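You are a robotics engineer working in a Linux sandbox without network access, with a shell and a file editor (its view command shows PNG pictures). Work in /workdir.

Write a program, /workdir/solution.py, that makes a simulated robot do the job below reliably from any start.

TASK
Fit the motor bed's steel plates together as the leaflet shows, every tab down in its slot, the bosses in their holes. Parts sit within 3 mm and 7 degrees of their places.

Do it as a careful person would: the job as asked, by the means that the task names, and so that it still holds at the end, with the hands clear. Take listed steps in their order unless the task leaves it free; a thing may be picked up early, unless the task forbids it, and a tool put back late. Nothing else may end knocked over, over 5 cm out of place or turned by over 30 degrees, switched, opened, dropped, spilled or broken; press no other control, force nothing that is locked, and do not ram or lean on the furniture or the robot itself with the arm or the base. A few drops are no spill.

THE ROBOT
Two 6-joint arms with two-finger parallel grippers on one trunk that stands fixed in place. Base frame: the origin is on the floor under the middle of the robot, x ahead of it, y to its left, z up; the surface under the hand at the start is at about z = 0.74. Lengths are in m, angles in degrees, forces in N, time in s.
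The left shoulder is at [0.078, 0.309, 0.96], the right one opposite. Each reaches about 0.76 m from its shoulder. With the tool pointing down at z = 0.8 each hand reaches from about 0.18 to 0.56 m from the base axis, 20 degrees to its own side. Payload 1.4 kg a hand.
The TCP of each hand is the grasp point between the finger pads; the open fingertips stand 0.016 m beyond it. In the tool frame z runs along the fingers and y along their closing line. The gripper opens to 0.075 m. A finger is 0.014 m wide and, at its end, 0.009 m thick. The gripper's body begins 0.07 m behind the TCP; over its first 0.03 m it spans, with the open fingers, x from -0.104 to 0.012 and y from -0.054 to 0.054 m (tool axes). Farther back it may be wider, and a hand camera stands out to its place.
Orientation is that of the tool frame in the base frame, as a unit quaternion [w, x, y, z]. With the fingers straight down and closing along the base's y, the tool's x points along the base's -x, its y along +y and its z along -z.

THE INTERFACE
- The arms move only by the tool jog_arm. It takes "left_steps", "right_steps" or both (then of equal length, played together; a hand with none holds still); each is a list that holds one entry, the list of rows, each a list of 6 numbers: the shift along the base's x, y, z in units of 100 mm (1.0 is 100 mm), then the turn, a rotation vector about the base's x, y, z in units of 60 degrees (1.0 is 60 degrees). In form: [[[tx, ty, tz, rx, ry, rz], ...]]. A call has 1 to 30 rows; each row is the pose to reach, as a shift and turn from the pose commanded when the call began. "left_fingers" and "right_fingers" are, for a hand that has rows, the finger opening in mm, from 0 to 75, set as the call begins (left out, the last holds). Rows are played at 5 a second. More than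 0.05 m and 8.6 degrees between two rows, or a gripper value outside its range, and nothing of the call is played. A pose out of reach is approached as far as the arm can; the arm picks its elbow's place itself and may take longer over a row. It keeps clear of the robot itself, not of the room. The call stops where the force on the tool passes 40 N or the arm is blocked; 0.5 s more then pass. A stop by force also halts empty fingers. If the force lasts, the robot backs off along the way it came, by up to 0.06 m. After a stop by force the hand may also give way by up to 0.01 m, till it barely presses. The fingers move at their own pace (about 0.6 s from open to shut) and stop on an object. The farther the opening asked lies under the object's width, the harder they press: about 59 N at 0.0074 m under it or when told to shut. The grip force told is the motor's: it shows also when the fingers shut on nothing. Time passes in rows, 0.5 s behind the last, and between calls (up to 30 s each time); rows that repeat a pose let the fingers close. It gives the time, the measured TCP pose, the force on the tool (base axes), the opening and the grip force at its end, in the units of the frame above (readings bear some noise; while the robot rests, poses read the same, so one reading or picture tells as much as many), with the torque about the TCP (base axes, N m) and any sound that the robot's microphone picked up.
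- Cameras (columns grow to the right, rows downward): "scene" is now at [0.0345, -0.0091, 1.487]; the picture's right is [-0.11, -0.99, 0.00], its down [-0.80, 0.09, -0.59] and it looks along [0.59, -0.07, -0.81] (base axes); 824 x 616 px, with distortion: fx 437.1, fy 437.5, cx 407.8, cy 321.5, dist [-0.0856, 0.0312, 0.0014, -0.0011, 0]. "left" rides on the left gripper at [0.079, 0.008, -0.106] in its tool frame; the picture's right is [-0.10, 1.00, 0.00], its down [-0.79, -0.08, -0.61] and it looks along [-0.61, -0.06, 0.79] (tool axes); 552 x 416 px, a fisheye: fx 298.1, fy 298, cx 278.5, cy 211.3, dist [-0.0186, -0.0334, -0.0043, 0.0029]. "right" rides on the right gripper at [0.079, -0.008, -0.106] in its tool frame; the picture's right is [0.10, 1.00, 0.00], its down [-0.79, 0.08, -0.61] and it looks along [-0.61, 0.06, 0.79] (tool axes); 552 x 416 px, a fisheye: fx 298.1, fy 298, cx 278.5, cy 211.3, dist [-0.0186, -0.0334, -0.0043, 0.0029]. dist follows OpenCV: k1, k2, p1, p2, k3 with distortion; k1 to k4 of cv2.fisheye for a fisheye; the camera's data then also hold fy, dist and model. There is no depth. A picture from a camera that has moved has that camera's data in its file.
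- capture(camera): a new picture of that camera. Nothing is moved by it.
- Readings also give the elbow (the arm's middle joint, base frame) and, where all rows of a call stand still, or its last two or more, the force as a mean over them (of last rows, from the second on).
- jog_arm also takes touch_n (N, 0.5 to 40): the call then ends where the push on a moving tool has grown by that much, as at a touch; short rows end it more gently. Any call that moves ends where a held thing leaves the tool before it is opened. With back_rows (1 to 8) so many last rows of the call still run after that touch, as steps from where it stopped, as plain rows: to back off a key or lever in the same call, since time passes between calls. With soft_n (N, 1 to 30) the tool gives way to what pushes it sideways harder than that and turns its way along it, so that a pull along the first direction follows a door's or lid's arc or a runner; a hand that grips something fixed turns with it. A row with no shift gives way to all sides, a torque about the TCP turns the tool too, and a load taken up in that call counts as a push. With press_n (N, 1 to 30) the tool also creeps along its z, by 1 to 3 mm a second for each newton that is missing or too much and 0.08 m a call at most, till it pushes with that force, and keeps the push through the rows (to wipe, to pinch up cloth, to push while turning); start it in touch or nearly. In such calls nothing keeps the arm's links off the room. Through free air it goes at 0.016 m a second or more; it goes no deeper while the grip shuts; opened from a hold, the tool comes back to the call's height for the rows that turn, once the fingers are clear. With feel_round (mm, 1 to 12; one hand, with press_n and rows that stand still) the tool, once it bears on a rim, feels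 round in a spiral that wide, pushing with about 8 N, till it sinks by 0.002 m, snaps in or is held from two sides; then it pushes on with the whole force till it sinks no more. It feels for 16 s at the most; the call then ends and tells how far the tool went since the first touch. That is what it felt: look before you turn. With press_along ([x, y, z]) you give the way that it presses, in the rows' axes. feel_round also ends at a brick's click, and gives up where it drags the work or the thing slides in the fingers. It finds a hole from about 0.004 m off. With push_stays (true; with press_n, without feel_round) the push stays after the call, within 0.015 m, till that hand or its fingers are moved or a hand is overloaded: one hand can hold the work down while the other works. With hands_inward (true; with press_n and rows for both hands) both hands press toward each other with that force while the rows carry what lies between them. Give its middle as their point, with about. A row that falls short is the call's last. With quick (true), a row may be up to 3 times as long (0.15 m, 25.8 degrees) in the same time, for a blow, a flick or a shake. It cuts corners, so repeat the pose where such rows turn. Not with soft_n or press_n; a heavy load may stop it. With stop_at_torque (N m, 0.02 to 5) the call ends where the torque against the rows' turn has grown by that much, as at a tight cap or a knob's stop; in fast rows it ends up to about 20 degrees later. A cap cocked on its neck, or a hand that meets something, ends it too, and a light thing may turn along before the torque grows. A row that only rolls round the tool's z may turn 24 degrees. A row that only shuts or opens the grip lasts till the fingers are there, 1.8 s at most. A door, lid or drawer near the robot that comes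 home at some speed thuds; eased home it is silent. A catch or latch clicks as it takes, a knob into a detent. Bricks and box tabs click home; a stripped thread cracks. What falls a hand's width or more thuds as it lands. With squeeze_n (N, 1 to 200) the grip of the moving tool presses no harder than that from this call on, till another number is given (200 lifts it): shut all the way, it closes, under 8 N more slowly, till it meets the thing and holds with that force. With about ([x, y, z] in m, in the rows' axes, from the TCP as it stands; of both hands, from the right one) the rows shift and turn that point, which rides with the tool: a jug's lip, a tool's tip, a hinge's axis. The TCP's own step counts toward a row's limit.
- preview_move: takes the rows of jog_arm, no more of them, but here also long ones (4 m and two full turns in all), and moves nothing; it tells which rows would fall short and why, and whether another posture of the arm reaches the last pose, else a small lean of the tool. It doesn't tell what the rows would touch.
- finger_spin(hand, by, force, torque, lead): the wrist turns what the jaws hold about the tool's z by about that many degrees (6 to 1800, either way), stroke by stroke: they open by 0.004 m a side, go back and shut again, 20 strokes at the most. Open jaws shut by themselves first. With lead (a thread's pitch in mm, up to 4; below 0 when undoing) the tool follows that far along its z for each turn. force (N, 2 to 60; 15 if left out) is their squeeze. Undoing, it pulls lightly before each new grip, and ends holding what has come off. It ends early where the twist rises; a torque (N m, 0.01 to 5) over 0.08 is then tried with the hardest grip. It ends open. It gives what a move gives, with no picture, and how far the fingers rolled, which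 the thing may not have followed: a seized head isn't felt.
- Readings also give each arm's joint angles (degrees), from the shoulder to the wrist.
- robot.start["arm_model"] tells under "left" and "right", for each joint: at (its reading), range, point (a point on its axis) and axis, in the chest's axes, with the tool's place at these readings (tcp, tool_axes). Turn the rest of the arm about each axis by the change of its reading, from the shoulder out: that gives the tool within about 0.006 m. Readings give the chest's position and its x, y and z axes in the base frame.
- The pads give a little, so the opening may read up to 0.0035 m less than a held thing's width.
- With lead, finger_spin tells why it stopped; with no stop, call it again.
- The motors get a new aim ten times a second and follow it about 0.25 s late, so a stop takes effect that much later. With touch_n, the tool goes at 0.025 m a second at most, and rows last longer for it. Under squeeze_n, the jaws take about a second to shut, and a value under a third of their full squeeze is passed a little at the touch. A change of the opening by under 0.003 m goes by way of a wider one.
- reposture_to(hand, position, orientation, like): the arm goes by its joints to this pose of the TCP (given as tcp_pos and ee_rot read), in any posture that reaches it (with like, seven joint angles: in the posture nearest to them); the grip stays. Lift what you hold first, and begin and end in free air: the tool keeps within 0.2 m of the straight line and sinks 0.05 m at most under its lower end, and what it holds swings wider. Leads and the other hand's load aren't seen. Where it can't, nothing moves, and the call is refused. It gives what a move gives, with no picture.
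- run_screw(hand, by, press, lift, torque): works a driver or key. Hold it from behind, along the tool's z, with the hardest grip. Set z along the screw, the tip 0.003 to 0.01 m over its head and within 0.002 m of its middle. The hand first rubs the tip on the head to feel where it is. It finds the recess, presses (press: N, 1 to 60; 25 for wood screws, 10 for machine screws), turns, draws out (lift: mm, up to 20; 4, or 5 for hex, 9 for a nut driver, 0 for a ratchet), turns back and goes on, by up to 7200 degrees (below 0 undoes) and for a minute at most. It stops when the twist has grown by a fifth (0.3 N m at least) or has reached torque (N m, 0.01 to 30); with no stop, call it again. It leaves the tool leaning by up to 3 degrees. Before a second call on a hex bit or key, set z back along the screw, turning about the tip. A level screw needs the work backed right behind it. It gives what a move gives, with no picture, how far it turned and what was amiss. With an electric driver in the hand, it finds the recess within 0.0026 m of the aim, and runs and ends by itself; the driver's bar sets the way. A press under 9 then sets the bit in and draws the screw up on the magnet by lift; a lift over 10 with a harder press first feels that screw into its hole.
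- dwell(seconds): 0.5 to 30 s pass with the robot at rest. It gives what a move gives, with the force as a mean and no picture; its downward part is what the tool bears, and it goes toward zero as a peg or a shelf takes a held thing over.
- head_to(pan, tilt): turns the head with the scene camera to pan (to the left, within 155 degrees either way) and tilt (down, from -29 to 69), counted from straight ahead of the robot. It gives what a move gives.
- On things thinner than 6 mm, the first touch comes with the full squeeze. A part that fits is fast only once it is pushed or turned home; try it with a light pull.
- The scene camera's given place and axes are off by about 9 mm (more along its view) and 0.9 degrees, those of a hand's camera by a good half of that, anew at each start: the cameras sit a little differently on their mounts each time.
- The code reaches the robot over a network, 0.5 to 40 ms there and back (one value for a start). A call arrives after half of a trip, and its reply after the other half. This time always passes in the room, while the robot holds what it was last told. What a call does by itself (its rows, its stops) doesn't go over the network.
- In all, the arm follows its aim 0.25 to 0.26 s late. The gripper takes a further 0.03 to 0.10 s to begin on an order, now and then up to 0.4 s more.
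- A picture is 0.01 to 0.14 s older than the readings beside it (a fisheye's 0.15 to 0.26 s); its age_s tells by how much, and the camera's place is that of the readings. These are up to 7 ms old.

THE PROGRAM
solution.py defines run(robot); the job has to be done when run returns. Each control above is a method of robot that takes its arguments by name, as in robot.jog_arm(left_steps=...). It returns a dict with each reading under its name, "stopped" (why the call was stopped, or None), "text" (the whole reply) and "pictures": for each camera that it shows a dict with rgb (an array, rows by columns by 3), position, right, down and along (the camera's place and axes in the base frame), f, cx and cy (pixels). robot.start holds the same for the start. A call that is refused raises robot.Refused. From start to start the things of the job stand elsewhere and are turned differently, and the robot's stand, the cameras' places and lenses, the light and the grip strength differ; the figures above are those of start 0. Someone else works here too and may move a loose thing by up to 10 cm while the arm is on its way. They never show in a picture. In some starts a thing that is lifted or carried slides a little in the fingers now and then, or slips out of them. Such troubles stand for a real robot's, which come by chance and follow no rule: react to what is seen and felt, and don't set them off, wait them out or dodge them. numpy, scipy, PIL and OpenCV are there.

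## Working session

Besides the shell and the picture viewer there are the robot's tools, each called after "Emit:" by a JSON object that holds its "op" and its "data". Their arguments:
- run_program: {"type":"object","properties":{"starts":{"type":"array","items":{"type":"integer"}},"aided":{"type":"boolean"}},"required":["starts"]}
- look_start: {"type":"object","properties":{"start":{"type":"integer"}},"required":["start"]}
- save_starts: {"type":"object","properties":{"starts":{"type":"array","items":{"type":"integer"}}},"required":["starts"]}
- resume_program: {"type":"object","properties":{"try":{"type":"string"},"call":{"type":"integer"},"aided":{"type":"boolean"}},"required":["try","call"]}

Start 0 reads:
time: 0.0
left_tcp_pos: [0.282, 0.4302, 0.9534]
left_ee_rot: [-0.004, 0.0, 1.0, 0.004]
left_ft_force: [-0.5, 0.0, -0.5]
left_moment: [0.0, 0.01, 0.04]
left_gripper_width: 0.0749
left_grip_force: 0.1
left_joint angles: [-25.8, 5.8, 0.0, 104.6, 69.8, 90.6, -25.8]
left_elbow: [0.1057, 0.319, 1.2219]
right_tcp_pos: [0.3194, -0.2315, 0.9541]
right_ee_rot: [0.003, -0.001, 1.0, 0.004]
right_ft_force: [-0.6, -0.7, 0.4]
right_moment: [0.0, -0.01, 0.02]
right_gripper_width: 0.075
right_grip_force: 0.0
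right_joint angles: [12.5, 8.4, 0.0, 101.4, 69.8, 89.6, 12.4]
right_elbow: [0.1158, -0.286, 1.223]
chest position: [-0.0001, 0.0001, 0.9599]
chest axes: [[1.0, -0.0004, 0.0], [0.0004, 1.0, 0.0], [0.0, 0.0, 1.0]]
head pan, tilt: [-6.5, 53.7]
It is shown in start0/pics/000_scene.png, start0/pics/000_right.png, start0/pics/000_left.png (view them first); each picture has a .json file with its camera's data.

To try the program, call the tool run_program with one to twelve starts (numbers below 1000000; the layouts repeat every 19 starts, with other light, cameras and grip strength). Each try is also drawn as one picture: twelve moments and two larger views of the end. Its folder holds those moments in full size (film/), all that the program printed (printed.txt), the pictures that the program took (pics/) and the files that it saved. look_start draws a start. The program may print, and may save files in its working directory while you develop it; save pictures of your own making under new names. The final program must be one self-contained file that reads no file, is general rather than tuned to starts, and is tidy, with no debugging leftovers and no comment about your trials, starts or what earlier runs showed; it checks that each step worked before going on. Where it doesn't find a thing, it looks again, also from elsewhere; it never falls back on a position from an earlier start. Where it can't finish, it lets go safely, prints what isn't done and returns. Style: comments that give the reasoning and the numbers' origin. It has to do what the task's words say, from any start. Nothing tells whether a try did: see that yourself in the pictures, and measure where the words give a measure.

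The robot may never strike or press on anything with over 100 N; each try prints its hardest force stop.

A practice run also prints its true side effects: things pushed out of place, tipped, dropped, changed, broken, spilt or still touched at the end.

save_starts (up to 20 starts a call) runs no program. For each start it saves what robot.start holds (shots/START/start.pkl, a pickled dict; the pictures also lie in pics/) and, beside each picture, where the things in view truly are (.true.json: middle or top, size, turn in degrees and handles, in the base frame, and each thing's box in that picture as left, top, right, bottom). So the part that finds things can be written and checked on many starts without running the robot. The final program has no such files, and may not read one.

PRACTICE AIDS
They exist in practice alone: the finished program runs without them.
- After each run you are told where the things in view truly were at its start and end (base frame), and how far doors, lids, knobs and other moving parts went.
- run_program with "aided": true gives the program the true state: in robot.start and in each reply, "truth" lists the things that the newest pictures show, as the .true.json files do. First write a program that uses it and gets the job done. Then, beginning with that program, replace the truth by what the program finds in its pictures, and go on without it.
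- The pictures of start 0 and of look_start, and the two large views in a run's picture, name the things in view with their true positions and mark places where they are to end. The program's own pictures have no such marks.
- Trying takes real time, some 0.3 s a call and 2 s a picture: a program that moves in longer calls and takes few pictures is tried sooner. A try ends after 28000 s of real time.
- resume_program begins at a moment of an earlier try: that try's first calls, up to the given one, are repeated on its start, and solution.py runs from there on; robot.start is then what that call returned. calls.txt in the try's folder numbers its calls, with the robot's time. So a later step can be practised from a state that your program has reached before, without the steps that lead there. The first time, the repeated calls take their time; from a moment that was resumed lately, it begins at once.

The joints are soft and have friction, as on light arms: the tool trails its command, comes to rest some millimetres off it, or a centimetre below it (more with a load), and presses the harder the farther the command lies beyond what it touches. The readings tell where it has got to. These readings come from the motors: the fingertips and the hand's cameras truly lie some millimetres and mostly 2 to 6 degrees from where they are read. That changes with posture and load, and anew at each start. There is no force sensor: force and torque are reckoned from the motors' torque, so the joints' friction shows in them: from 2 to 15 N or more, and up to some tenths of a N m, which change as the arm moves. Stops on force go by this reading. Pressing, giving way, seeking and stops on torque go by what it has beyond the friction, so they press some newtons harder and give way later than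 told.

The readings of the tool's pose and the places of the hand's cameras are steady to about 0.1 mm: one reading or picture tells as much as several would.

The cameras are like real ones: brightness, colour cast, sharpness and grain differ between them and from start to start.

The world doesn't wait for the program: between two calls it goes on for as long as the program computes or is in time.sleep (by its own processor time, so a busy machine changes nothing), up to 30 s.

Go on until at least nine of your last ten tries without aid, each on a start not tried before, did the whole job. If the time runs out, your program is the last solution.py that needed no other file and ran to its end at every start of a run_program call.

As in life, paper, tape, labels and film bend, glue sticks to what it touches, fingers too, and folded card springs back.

```bash
cd /workdir; ls -laR . | head -50; cat start0/pics/*.json; nproc; free -g; python3 -c "import cv2, numpy, scipy; print(cv2.__version__, numpy.__version__, scipy.__version__)"
```

```text
.:
total 16
drwxr-xr-x  4 agent agent 4096 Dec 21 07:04 .
drwxr-xr-x 22 root  root  4096 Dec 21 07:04 ..
drwxr-xr-x  2 agent agent 4096 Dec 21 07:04 pics
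drwxr-xr-x  3 agent agent 4096 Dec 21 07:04 start0

./pics:
total 8
drwxr-xr-x 2 agent agent 4096 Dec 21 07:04 .
drwxr-xr-x 4 agent agent 4096 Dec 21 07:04 ..

./start0:
total 12
drwxr-xr-x 3 agent agent 4096 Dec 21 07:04 .
drwxr-xr-x 4 agent agent 4096 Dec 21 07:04 ..
drwxr-xr-x 2 agent agent 4096 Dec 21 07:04 pics

./start0/pics:
total 1268
drwxr-xr-x 2 agent agent   4096 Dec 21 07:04 .
drwxr-xr-x 3 agent agent   4096 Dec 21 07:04 ..
-rw-r--r-- 1 agent agent    276 Jan  1  1970 000_left.json
-rw-r--r-- 1 agent agent 323826 Jan  1  1970 000_left.png
-rw-r--r-- 1 agent agent    274 Jan  1  1970 000_right.json
-rw-r--r-- 1 agent agent 314438 Jan  1  1970 000_right.png
-rw-r--r-- 1 agent agent    278 Jan  1  1970 000_scene.json
-rw-r--r-- 1 agent agent 634216 Jan  1  1970 000_scene.png
{"position": [0.2046, 0.4372, 1.0601], "right": [0.0982, 0.9951, 0.0067], "down": [0.7929, -0.0823, 0.6039], "along": [0.6014, -0.054, -0.7971], "f": 298.1, "cx": 278.5, "cy": 211.3, "fy": 298.0, "dist": [-0.0186, -0.0334, -0.0043, 0.0029], "model": "fisheye", "age_s": 0.229}{"position": [0.2393, -0.2405, 1.0607], "right": [-0.0977, 0.9952, 0.0074], "down": [0.784, 0.0725, 0.6166], "along": [0.613, 0.066, -0.7873], "f": 298.1, "cx": 278.5, "cy": 211.3, "fy": 298.0, "dist": [-0.0186, -0.0334, -0.0043, 0.0029], "model": "fisheye", "age_s": 0.206}{"position": [0.0345, -0.0091, 1.487], "right": [-0.1137, -0.9935, 0.0], "down": [-0.8004, 0.0916, -0.5924], "along": [0.5886, -0.0673, -0.8056], "f": 437.1, "cx": 407.8, "cy": 321.5, "fy": 437.5, "dist": [-0.0856, 0.0312, 0.0014, -0.0011, 0], "model": "radial", "age_s": 0.029}2
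               total        used        free      shared  buff/cache   available
Mem:               3           0           3           0           0           3
Swap:              0           0           0
4.12.0 2.3.5 1.16.1
```

View /workdir/start0/pics/000_scene.png

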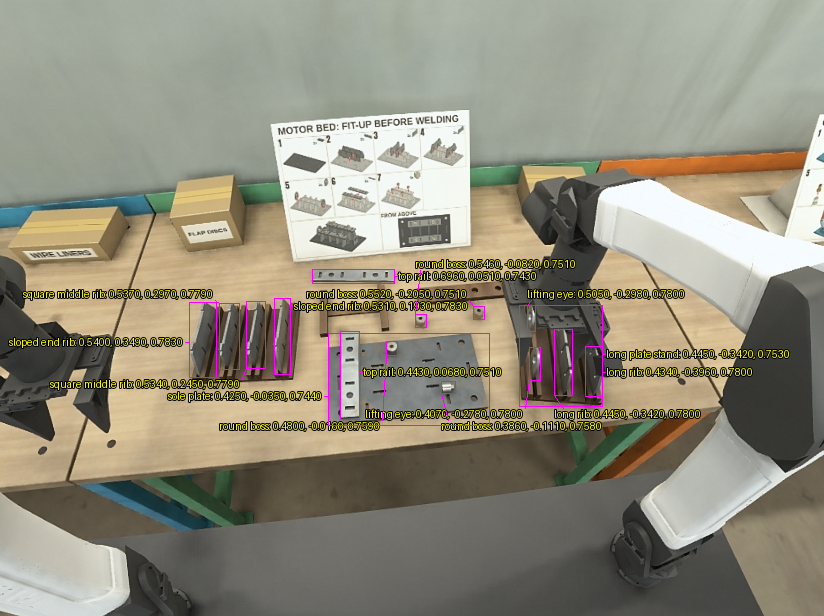

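View /workdir/start0/pics/000_right.png

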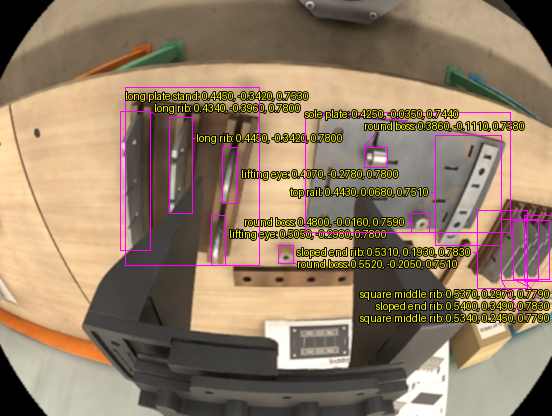

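View /workdir/start0/pics/000_left.png

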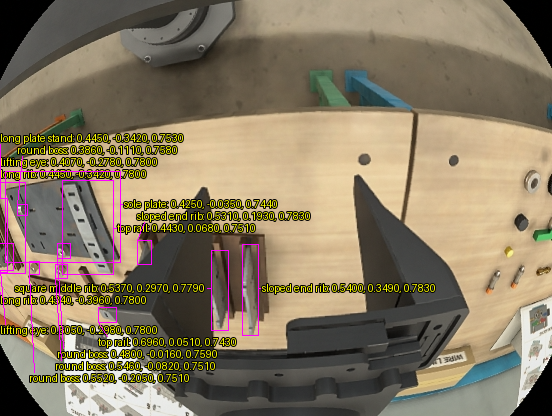

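Emit:
{"op": "save_starts", "data": {"starts": [0,1,2,3,4,5,6,7,8,9,10,11,12,13,14,15,16,17,18]}}

```text
shots/0: start.pkl, pics/000_scene.true.json, pics/000_right.true.json, pics/000_left.true.json
shots/1: start.pkl, pics/000_scene.true.json, pics/000_right.true.json, pics/000_left.true.json
shots/2: start.pkl, pics/000_scene.true.json, pics/000_right.true.json, pics/000_left.true.json
shots/3: start.pkl, pics/000_scene.true.json, pics/000_right.true.json, pics/000_left.true.json
shots/4: start.pkl, pics/000_scene.true.json, pics/000_right.true.json, pics/000_left.true.json
shots/5: start.pkl, pics/000_scene.true.json, pics/000_right.true.json, pics/000_left.true.json
shots/6: start.pkl, pics/000_scene.true.json, pics/000_right.true.json, pics/000_left.true.json
shots/7: start.pkl, pics/000_scene.true.json, pics/000_right.true.json, pics/000_left.true.json
shots/8: start.pkl, pics/000_scene.true.json, pics/000_right.true.json, pics/000_left.true.json
shots/9: start.pkl, pics/000_scene.true.json, pics/000_right.true.json, pics/000_left.true.json
shots/10: start.pkl, pics/000_scene.true.json, pics/000_right.true.json, pics/000_left.true.json
shots/11: start.pkl, pics/000_scene.true.json, pics/000_right.true.json, pics/000_left.true.json
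shots/12: start.pkl, pics/000_scene.true.json, pics/000_right.true.json, pics/000_left.true.json
shots/13: start.pkl, pics/000_scene.true.json, pics/000_right.true.json, pics/000_left.true.json
shots/14: start.pkl, pics/000_scene.true.json, pics/000_right.true.json, pics/000_left.true.json
shots/15: start.pkl, pics/000_scene.true.json, pics/000_right.true.json, pics/000_left.true.json
shots/16: start.pkl, pics/000_scene.true.json, pics/000_right.true.json, pics/000_left.true.json
shots/17: start.pkl, pics/000_scene.true.json, pics/000_right.true.json, pics/000_left.true.json
shots/18: start.pkl, pics/000_scene.true.json, pics/000_right.true.json, pics/000_left.true.json
```

Emit:
{"op": "look_start", "data": {"start": 1}}

```text
time: 0.0
left_tcp_pos: [0.3107, 0.1252, 0.9767]
left_ee_rot: [0.004, 0.001, 1.0, 0.001]
left_ft_force: [-0.1, 1.4, -0.2]
left_moment: [0.04, 0.0, -0.01]
left_gripper_width: 0.0751
left_grip_force: 0.0
left_joint angles: [30.8, 15.2, 0.0, 88.0, 76.5, 90.3, 30.7]
left_elbow: [0.1391, 0.258, 1.2159]
right_tcp_pos: [0.3648, -0.2255, 0.9539]
right_ee_rot: [0.002, -0.001, 1.0, 0.004]
right_ft_force: [-0.1, 0.0, 0.4]
right_moment: [0.0, 0.0, 0.02]
right_gripper_width: 0.075
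right_grip_force: 0.0
right_joint angles: [11.9, 18.5, 0.0, 88.8, 72.4, 89.5, 11.7]
right_elbow: [0.1584, -0.2791, 1.2115]
chest position: [0.0001, 0.0001, 0.96]
chest axes: [[1.0, -0.0004, 0.0], [0.0004, 1.0, 0.0], [0.0, 0.0, 1.0]]
head pan, tilt: [-8.7, 59.0]
pictures: runs/002_start1/pics/000_scene.png, runs/002_start1/pics/000_right.png, runs/002_start1/pics/000_left.png
```

```bash
cd /workdir; ls shots/0 shots/0/pics; python3 -c "
import json
d=json.load(open('shots/0/pics/000_scene.true.json'))
print(type(d))
for t in (d if isinstance(d,list) else d.items()): print(t)
"
python3 -c "
import pickle
d=pickle.load(open('shots/0/start.pkl','rb'))
for k,v in d.items():
    if k=='pictures':
        for c,p in v.items(): print(c,{a:(b if a!='rgb' else b.shape) for a,b in p.items()})
    else: print(k,repr(v))
"
```

```text
shots/0:
pics
start.pkl

shots/0/pics:
000_left.json
000_left.png
000_left.true.json
000_right.json
000_right.png
000_right.true.json
000_scene.json
000_scene.png
000_scene.true.json
<class 'dict'>
('time_s', 0.0)
('things', [{'name': 'square middle rib', 'centre': [0.537, 0.297, 0.779], 'size': [0.124, 0.005, 0.062], 'yaw': -3.0, 'tilt': 0, 'foot_top_z': [0.748, 0.81], 'box': [219, 303, 239, 369]}, {'name': 'long rib', 'centre': [0.445, -0.342, 0.78], 'size': [0.2, 0.005, 0.063], 'yaw': -11.0, 'tilt': 0, 'foot_top_z': [0.748, 0.811], 'box': [554, 329, 572, 395]}, {'name': 'sloped end rib', 'centre': [0.54, 0.349, 0.783], 'size': [0.156, 0.005, 0.07], 'yaw': -3.0, 'tilt': 0, 'foot_top_z': [0.748, 0.818], 'box': [189, 302, 216, 377]}, {'name': 'lifting eye', 'centre': [0.407, -0.278, 0.78], 'size': [0.048, 0.005, 0.063], 'yaw': -11.0, 'tilt': 0, 'foot_top_z': [0.748, 0.811], 'box': [529, 347, 540, 380]}, {'name': 'top rail', 'centre': [0.443, 0.068, 0.751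], 'size': [0.186, 0.034, 0.007], 'yaw': -2.0, 'tilt': 0, 'foot_top_z': [0.748, 0.755], 'box': [340, 331, 359, 419]}, {'name': 'square middle rib', 'centre': [0.534, 0.245, 0.779], 'size': [0.124, 0.005, 0.062], 'yaw': -3.0, 'tilt': 0, 'foot_top_z': [0.748, 0.81], 'box': [246, 301, 265, 368]}, {'name': 'long rib', 'centre': [0.434, -0.396, 0.78], 'size': [0.2, 0.005, 0.063], 'yaw': -11.0, 'tilt': 0, 'foot_top_z': [0.748, 0.811], 'box': [585, 346, 602, 396]}, {'name': 'sloped end rib', 'centre': [0.531, 0.193, 0.783], 'size': [0.156, 0.005, 0.07], 'yaw': -3.0, 'tilt': 0, 'foot_top_z': [0.748, 0.818], 'box': [274, 298, 290, 374]}, {'name': 'lifting eye', 'centre': [0.505, -0.298, 0.78], 'size': [0.048, 0.005, 0.063], 'yaw': -11.0, 'tilt': 0, 'foot_top_z': [0.748, 0.811], 'box': [527, 305, 535, 331]}, {'name': 'top rail', 'centre': [0.696, 0.051, 0.743], 'size': [0.186, 0.034, 0.007], 'yaw': 83.0, 'tilt': 0, 'foot_top_z': [0.74, 0.747], 'box': [312, 269, 394, 283]}, {'name': 'round boss', 'centre': [0.386, -0.111, 0.758], 'size': [0.022, 0.021, 0.023], 'yaw': 179.0, 'tilt': 90, 'foot_top_z': [0.744, 0.773], 'box': [441, 381, 455, 393]}, {'name': 'round boss', 'centre': [0.48, -0.016, 0.759], 'size': [0.022, 0.021, 0.023], 'yaw': 86.0, 'tilt': 0, 'foot_top_z': [0.748, 0.771], 'box': [386, 341, 397, 355]}, {'name': 'round boss', 'centre': [0.546, -0.082, 0.751], 'size': [0.022, 0.021, 0.023], 'yaw': 134.0, 'tilt': 0, 'foot_top_z': [0.74, 0.763], 'box': [415, 314, 426, 327]}, {'name': 'round boss', 'centre': [0.552, -0.205, 0.751], 'size': [0.022, 0.021, 0.023], 'yaw': 1.0, 'tilt': 0, 'foot_top_z': [0.74, 0.763], 'box': [473, 306, 484, 319]}, {'name': 'long plate stand', 'centre': [0.445, -0.342, 0.753], 'size': [0.15, 0.22, 0.026], 'yaw': -101.0, 'tilt': 0, 'foot_top_z': [0.74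, 0.766], 'box': [519, 305, 602, 406]}, {'name': 'sole plate', 'centre': [0.425, -0.035, 0.744], 'size': [0.29, 0.164, 0.008], 'yaw': -90.0, 'tilt': 0, 'foot_top_z': [0.74, 0.748], 'box': [328, 333, 489, 425]}])
stopped None
text 'time: 0.0\nleft_tcp_pos: [0.282, 0.4302, 0.9534]\nleft_ee_rot: [-0.004, 0.0, 1.0, 0.004]\nleft_ft_force: [-0.5, 0.0, -0.5]\nleft_moment: [0.0, 0.01, 0.04]\nleft_gripper_width: 0.0749\nleft_grip_force: 0.1\nleft_joint angles: [-25.8, 5.8, 0.0, 104.6, 69.8, 90.6, -25.8]\nleft_elbow: [0.1057, 0.319, 1.2219]\nright_tcp_pos: [0.3194, -0.2315, 0.9541]\nright_ee_rot: [0.003, -0.001, 1.0, 0.004]\nright_ft_force: [-0.6, -0.7, 0.4]\nright_moment: [0.0, -0.01, 0.02]\nright_gripper_width: 0.075\nright_grip_force: 0.0\nright_joint angles: [12.5, 8.4, 0.0, 101.4, 69.8, 89.6, 12.4]\nright_elbow: [0.1158, -0.286, 1.223]\nchest position: [-0.0001, 0.0001, 0.9599]\nchest axes: [[1.0, -0.0004, 0.0], [0.0004, 1.0, 0.0], [0.0, 0.0, 1.0]]\nhead pan, tilt: [-6.5, 53.7]'
time 0.0
left_tcp_pos [0.282, 0.4302, 0.9534]
left_ee_rot [-0.004, 0.0, 1.0, 0.004]
left_ft_force [-0.5, 0.0, -0.5]
left_moment [0.0, 0.01, 0.04]
left_gripper_width 0.0749
left_grip_force 0.1
left_joint angles [-25.8, 5.8, 0.0, 104.6, 69.8, 90.6, -25.8]
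left_elbow [0.1057, 0.319, 1.2219]
right_tcp_pos [0.3194, -0.2315, 0.9541]
right_ee_rot [0.003, -0.001, 1.0, 0.004]
right_ft_force [-0.6, -0.7, 0.4]
right_moment [0.0, -0.01, 0.02]
right_gripper_width 0.075
right_grip_force 0.0
right_joint angles [12.5, 8.4, 0.0, 101.4, 69.8, 89.6, 12.4]
right_elbow [0.1158, -0.286, 1.223]
chest position [-0.0001, 0.0001, 0.9599]
chest axes [[1.0, -0.0004, 0.0], [0.0004, 1.0, 0.0], [0.0, 0.0, 1.0]]
head pan, tilt [-6.5, 53.7]
scene {'position': array([ 0.0345, -0.0091,  1.487 ]), 'right': array([-0.1137, -0.9935,  0.    ]), 'down': array([-0.8004,  0.0916, -0.5924]), 'along': array([ 0.5886, -0.0673, -0.8056]), 'f': 437.1, 'cx': 407.8, 'cy': 321.5, 'fy': 437.5, 'dist': array([-0.0856,  0.0312,  0.0014, -0.0011,  0.    ]), 'model': 'radial', 'age_s': 0.029, 'rgb': (616, 824, 3)}
right {'position': array([ 0.2393, -0.2405,  1.0607]), 'right': array([-0.0977,  0.9952,  0.0074]), 'down': array([0.784 , 0.0725, 0.6166]), 'along': array([ 0.613 ,  0.066 , -0.7873]), 'f': 298.1, 'cx': 278.5, 'cy': 211.3, 'fy': 298.0, 'dist': array([-0.0186, -0.0334, -0.0043,  0.0029]), 'model': 'fisheye', 'age_s': 0.206, 'rgb': (416, 552, 3)}
left {'position': array([0.2046, 0.4372, 1.0601]), 'right': array([0.0982, 0.9951, 0.0067]), 'down': array([ 0.7929, -0.0823,  0.6039]), 'along': array([ 0.6014, -0.054 , -0.7971]), 'f': 298.1, 'cx': 278.5, 'cy': 211.3, 'fy': 298.0, 'dist': array([-0.0186, -0.0334, -0.0043,  0.0029]), 'model': 'fisheye', 'age_s': 0.229, 'rgb': (416, 552, 3)}
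arm_model {'left': {'at': [-25.78, 5.83, 0.0, 104.65, 69.83, 90.63, -25.76], 'range': [[-148.0, 173.0], [-88.0, 118.0], [0.0, 0.0], [2.0, 175.0], [-88.0, 88.0], [2.0, 178.0], [-118.0, 118.0]], 'point': [[0.06, 0.3, -0.0409], [0.078, 0.3087, 0.0], [0.078, 0.3087, 0.0], [0.1022, 0.3203, 0.2626], [0.3277, 0.4293, 0.2331], [0.3629, 0.4463, 0.1589], [0.327, 0.4294, 0.1238]], 'axis': [[0.0, 0.0, -1.0], [-0.4349, 0.9005, 0.0], [0.0, 0.0, 0.0], [-0.4349, 0.9005, 0.0], [-0.4349, 0.9005, 0.0], [0.9005, 0.4349, -0.0053], [0.0096, -0.0077, 0.9999]], 'slides': [False, False, False, False, False, False, False], 'tcp': [0.2818, 0.4304, -0.0067], 'tool_axes': [[-1.0, -0.0004, 0.0096], [-0.0003, 1.0, 0.0077], [-0.0096, 0.0077, -0.9999]]}, 'right': {'at': [12.53, 8.4, 0.0, 101.39, 69.84, 89.61, 12.44], 'range': [[-148.0, 173.0], [-88.0, 118.0], [0.0, 0.0], [2.0, 175.0], [-88.0, 88.0], [2.0, 178.0], [-118.0, 118.0]], 'point': [[0.06, -0.3, -0.0409], [0.0795, -0.2956, 0.0], [0.0795, -0.2956, 0.0], [0.1172, -0.2873, 0.2612], [0.3621, -0.2329, 0.2347], [0.4011, -0.2242, 0.1609], [0.3627, -0.2325, 0.1254]], 'axis': [[0.0, 0.0, 1.0], [-0.2169, 0.9762, 0.0], [0.0, 0.0, 0.0], [-0.2169, 0.9762, 0.0], [-0.2169, 0.9762, 0.0], [-0.9762, -0.2169, -0.0064], [0.0048, 0.008, -1.0]], 'slides': [False, False, False, False, False, False, False], 'tcp': [0.3193, -0.2315, -0.0058], 'tool_axes': [[-1.0, -0.0014, -0.0048], [-0.0014, 1.0, 0.008], [0.0048, 0.008, -1.0]]}}
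```

```bash
cd /workdir; mkdir -p v; python3 -c "
import cv2
im=cv2.imread('shots/0/pics/000_scene.png')
c=im[100:270,260:480]
cv2.imwrite('v/a.png',cv2.resize(c,None,fx=6,fy=6,interpolation=cv2.INTER_CUBIC))
c=im[250:440,170:620]
cv2.imwrite('v/b.png',cv2.resize(c,None,fx=3.5,fy=3.5,interpolation=cv2.INTER_CUBIC))
"
```

```text
(no output)
```

View /workdir/v/a.png

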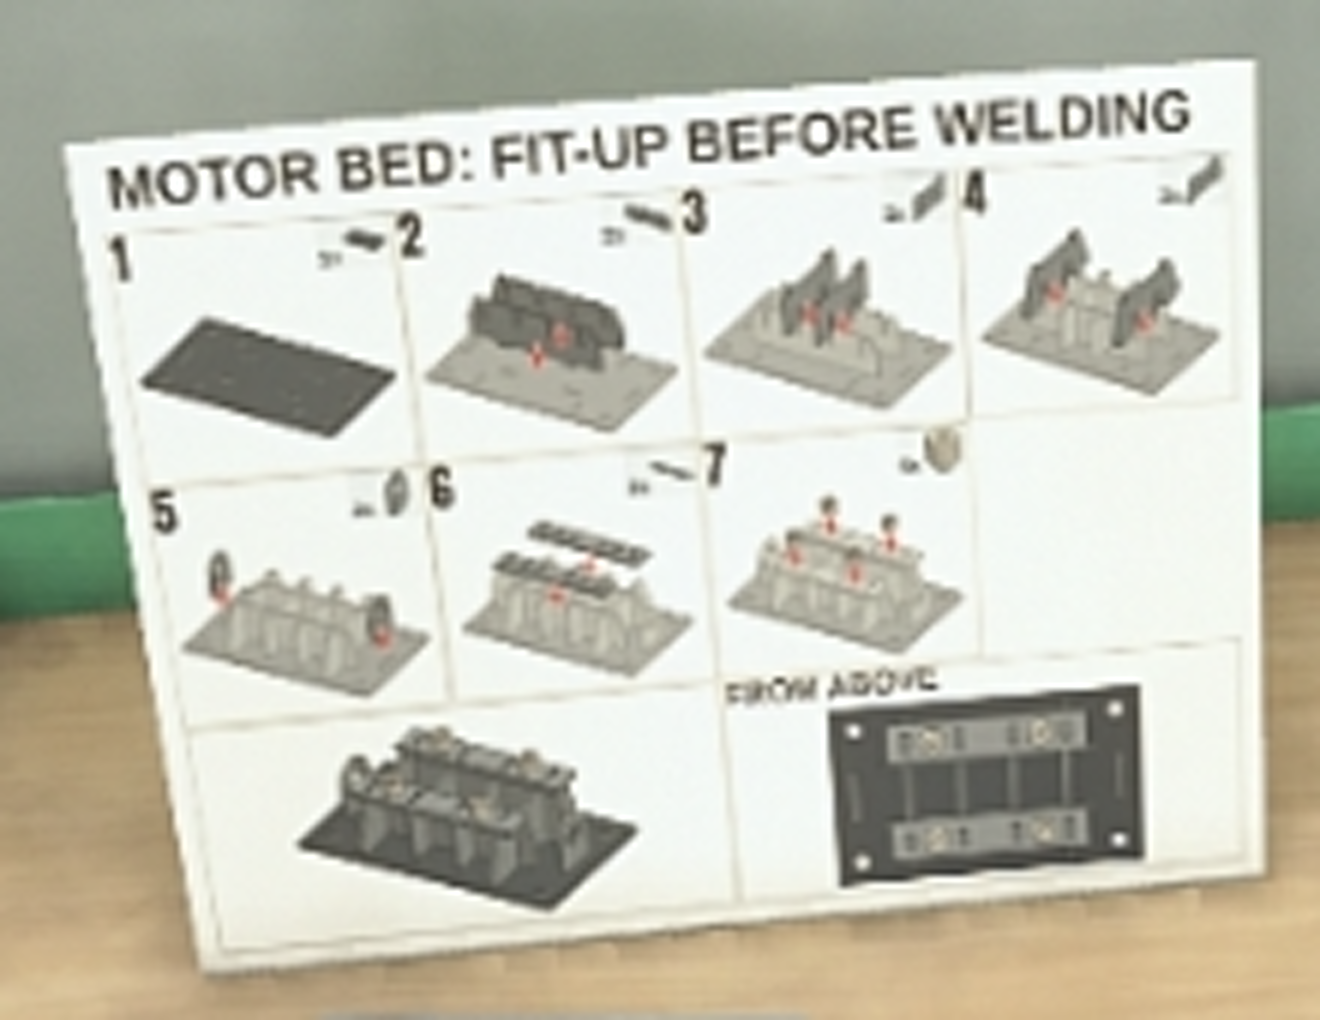

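View /workdir/v/b.png

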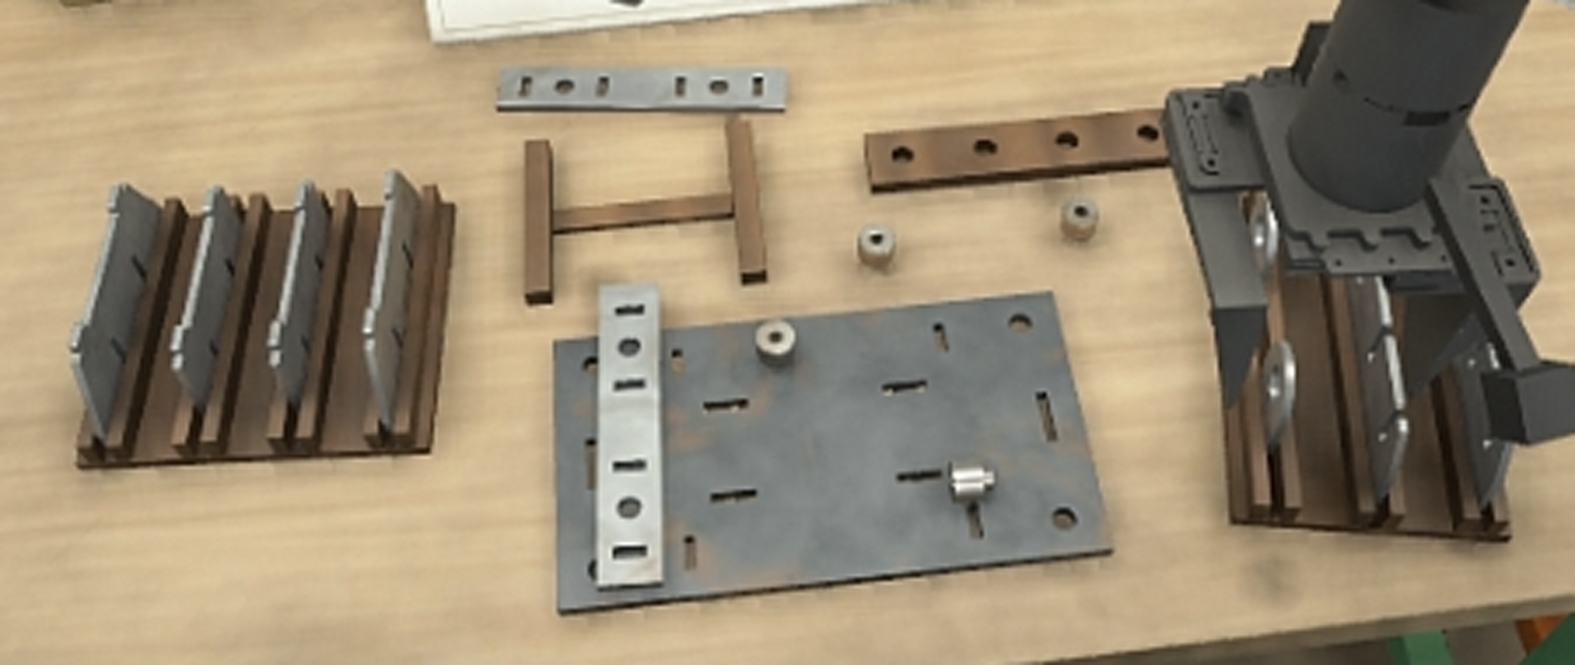

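```bash
cd /workdir; python3 -c "
import cv2, numpy as np
for k in range(5):
    ims=[]
    for s in range(4*k,min(4*k+4,19)):
        im=cv2.imread(f'shots/{s}/pics/000_scene.png')
        c=im[60:460].copy()
        cv2.putText(c,str(s),(10,30),0,1,(0,0,255),2)
        ims.append(c)
    while len(ims)<4: ims.append(ims[0]*0)
    cv2.imwrite(f'v/m{k}.png',np.vstack([np.hstack(ims[:2]),np.hstack(ims[2:])]))
"
python3 -c "
import json
for s in range(19):
    T={}
    for c in ['scene','left','right']:
        d=json.load(open(f'shots/{s}/pics/000_{c}.true.json'))
        for t in d['things']: T[(t['name'],tuple(t['centre']))]=t
    print('---',s)
    for k in sorted(T):
        t=T[k]
        if t['name'] in ('top rail','round boss','sole plate','long plate stand') or 'rib' not in t['name'] and 'eye' not in t['name']: print('  ',t['name'],t['centre'],t['yaw'],t['tilt'])
" | head -120

```

```text
--- 0
   long plate stand [0.445, -0.342, 0.753] -101.0 0
   round boss [0.386, -0.111, 0.758] 179.0 90
   round boss [0.48, -0.016, 0.759] 86.0 0
   round boss [0.546, -0.082, 0.751] 134.0 0
   round boss [0.552, -0.205, 0.751] 1.0 0
   sole plate [0.425, -0.035, 0.744] -90.0 0
   top rail [0.443, 0.068, 0.751] -2.0 0
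   top rail [0.696, 0.051, 0.743] 83.0 0
--- 1
   long plate stand [0.469, -0.311, 0.753] -91.0 0
   round boss [0.401, -0.466, 0.751] 35.0 0
   round boss [0.44, -0.071, 0.759] -19.0 0
   round boss [0.531, 0.043, 0.751] 164.0 0
   round boss [0.675, -0.122, 0.751] 105.0 0
   sole plate [0.425, -0.035, 0.744] -90.0 0
   top rail [0.481, -0.172, 0.751] 168.0 0
   top rail [0.658, 0.166, 0.757] -98.0 0
--- 2
   long plate stand [0.446, -0.271, 0.753] -83.0 0
   round boss [0.538, -0.132, 0.751] -20.0 0
   round boss [0.695, -0.169, 0.751] -132.0 0
   round boss [0.729, 0.014, 0.751] 180.0 0
   round boss [0.733, -0.084, 0.751] -49.0 0
   sole plate [0.425, 0.065, 0.744] -90.0 0
   top rail [0.453, -0.039, 0.751] 23.0 0
   top rail [0.53, 0.103, 0.756] 24.0 17
--- 3
   long plate stand [0.342, -0.291, 0.753] -87.0 0
   round boss [0.22, -0.074, 0.751] 124.0 0
   round boss [0.456, -0.115, 0.75] 105.0 90
   round boss [0.464, -0.023, 0.751] -17.0 0
   round boss [0.567, -0.179, 0.751] -140.0 0
   sole plate [0.325, 0.015, 0.744] -90.0 0
   top rail [0.321, 0.115, 0.751] -32.0 0
   top rail [0.531, 0.185, 0.753] -4.0 36
--- 4
   long plate stand [0.435, -0.242, 0.753] -95.0 0
   round boss [0.459, -0.082, 0.759] -58.0 0
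   round boss [0.548, -0.097, 0.751] -153.0 0
   round boss [0.566, -0.004, 0.751] -179.0 0
   round boss [0.601, -0.287, 0.751] 106.0 0
   sole plate [0.425, 0.015, 0.744] -90.0 0
   top rail [0.443, 0.0, 0.751] -10.0 0
   top rail [0.539, 0.102, 0.751] -1.0 1
--- 5
   round boss [0.596, -0.001, 0.751] -1.0 0
   round boss [0.612, -0.157, 0.751] 52.0 0
   round boss [0.66, -0.296, 0.751] 109.0 0
   round boss [0.721, -0.088, 0.751] -7.0 0
   short plate stand [0.49, 0.296, 0.753] -94.0 0
   sole plate [0.475, 0.015, 0.744] -90.0 0
   top rail [0.45, 0.116, 0.751] -175.0 0
   top rail [0.706, 0.14, 0.755] 102.0 7
--- 6
   long plate stand [0.435, -0.33, 0.753] -89.0 0
   round boss [0.378, 0.084, 0.759] 65.0 0
   round boss [0.56, -0.103, 0.751] 162.0 0
   round boss [0.682, -0.367, 0.751] -92.0 0
   round boss [0.707, -0.136, 0.751] -7.0 0
   short plate stand [0.421, 0.258, 0.753] -84.0 0
   top rail [0.419, -0.143, 0.751] -74.0 0
   top rail [0.644, 0.002, 0.757] -146.0 12
--- 7
   long plate stand [0.48, -0.321, 0.753] -92.0 0
   round boss [0.361, -0.087, 0.751] -82.0 0
   round boss [0.519, 0.182, 0.75] 179.0 90
   round boss [0.546, 0.064, 0.759] -178.0 0
   round boss [0.805, -0.238, 0.751] -14.0 0
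   sole plate [0.475, 0.015, 0.744] -90.0 0
   top rail [0.559, -0.044, 0.751] -135.0 6
   top rail [0.741, 0.077, 0.743] 90.0 0
--- 8
   long plate stand [0.395, -0.276, 0.753] -76.0 0
   round boss [0.259, -0.133, 0.751] -69.0 0
   round boss [0.309, -0.087, 0.759] 80.0 0
   round boss [0.601, -0.267, 0.751] -74.0 0
   round boss [0.612, 0.259, 0.751] -9.0 0
   sole plate [0.375, 0.015, 0.744] -90.0 0
   top rail [0.422, -0.069, 0.751] -42.0 0
   top rail [0.523, 0.128, 0.757] 96.0 0
--- 9
   long plate stand [0.452, -0.251, 0.753] -93.0 0
   round boss [0.314, -0.129, 0.75] -92.0 90
   round boss [0.32, -0.006, 0.75] 91.0 90
   round boss [0.382, 0.127, 0.759] 39.0 0
   round boss [0.398, 0.053, 0.759] -114.0 0
   sole plate [0.425, 0.015, 0.744] -90.0 0
   top rail [0.577, -0.074, 0.755] -9.0 2
   top rail [0.705, 0.127, 0.743] 92.0 0
--- 10
   long plate stand [0.351, -0.288, 0.753] -81.0 0
   round boss [0.218, -0.082, 0.75] 84.0 90
   round boss [0.336, 0.122, 0.759] -146.0 0
   round boss [0.459, -0.13, 0.751] 90.0 0
   round boss [0.576, -0.055, 0.751] -151.0 0
   sole plate [0.325, 0.015, 0.744] -90.0 0
   top rail [0.386, -0.011, 0.751] 6.0 0
   top rail [0.444, 0.058, 0.755] -177.0 15
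--- 11
   long plate stand [0.423, -0.408, 0.753] -95.0 0
   round boss [0.419, -0.199, 0.759] 66.0 0
   round boss [0.558, -0.236, 0.751] -116.0 0
   round boss [0.674, 0.155, 0.751] 44.0 0
   round boss [0.688, -0.31, 0.751] -122.0 0
   short plate stand [0.476, 0.228, 0.753] -90.0 0
   top rail [0.379, -0.041, 0.751] 138.0 0
   top rail [0.658, -0.028, 0.75] 122.0 25
--- 12
   long plate stand [0.332, -0.317, 0.753] -99.0 0
   round boss [0.243, -0.208, 0.75] 2.0 90
   round boss [0.331, -0.091, 0.759] -61.0 0
   round boss [0.539, -0.38, 0.751] 153.0 0
   round boss [0.555, -0.322, 0.751] 129.0 0
   sole plate [0.325, -0.035, 0.744] -90.0 0
   top rail [0.327, -0.032, 0.751] -173.0 0
   top rail [0.536, 0.039, 0.757] -68.0 0
--- 13
   long plate stand [0.488, -0.354, 0.753] -96.0 0
   round boss [0.407, -0.179, 0.759] -178.0 0
```

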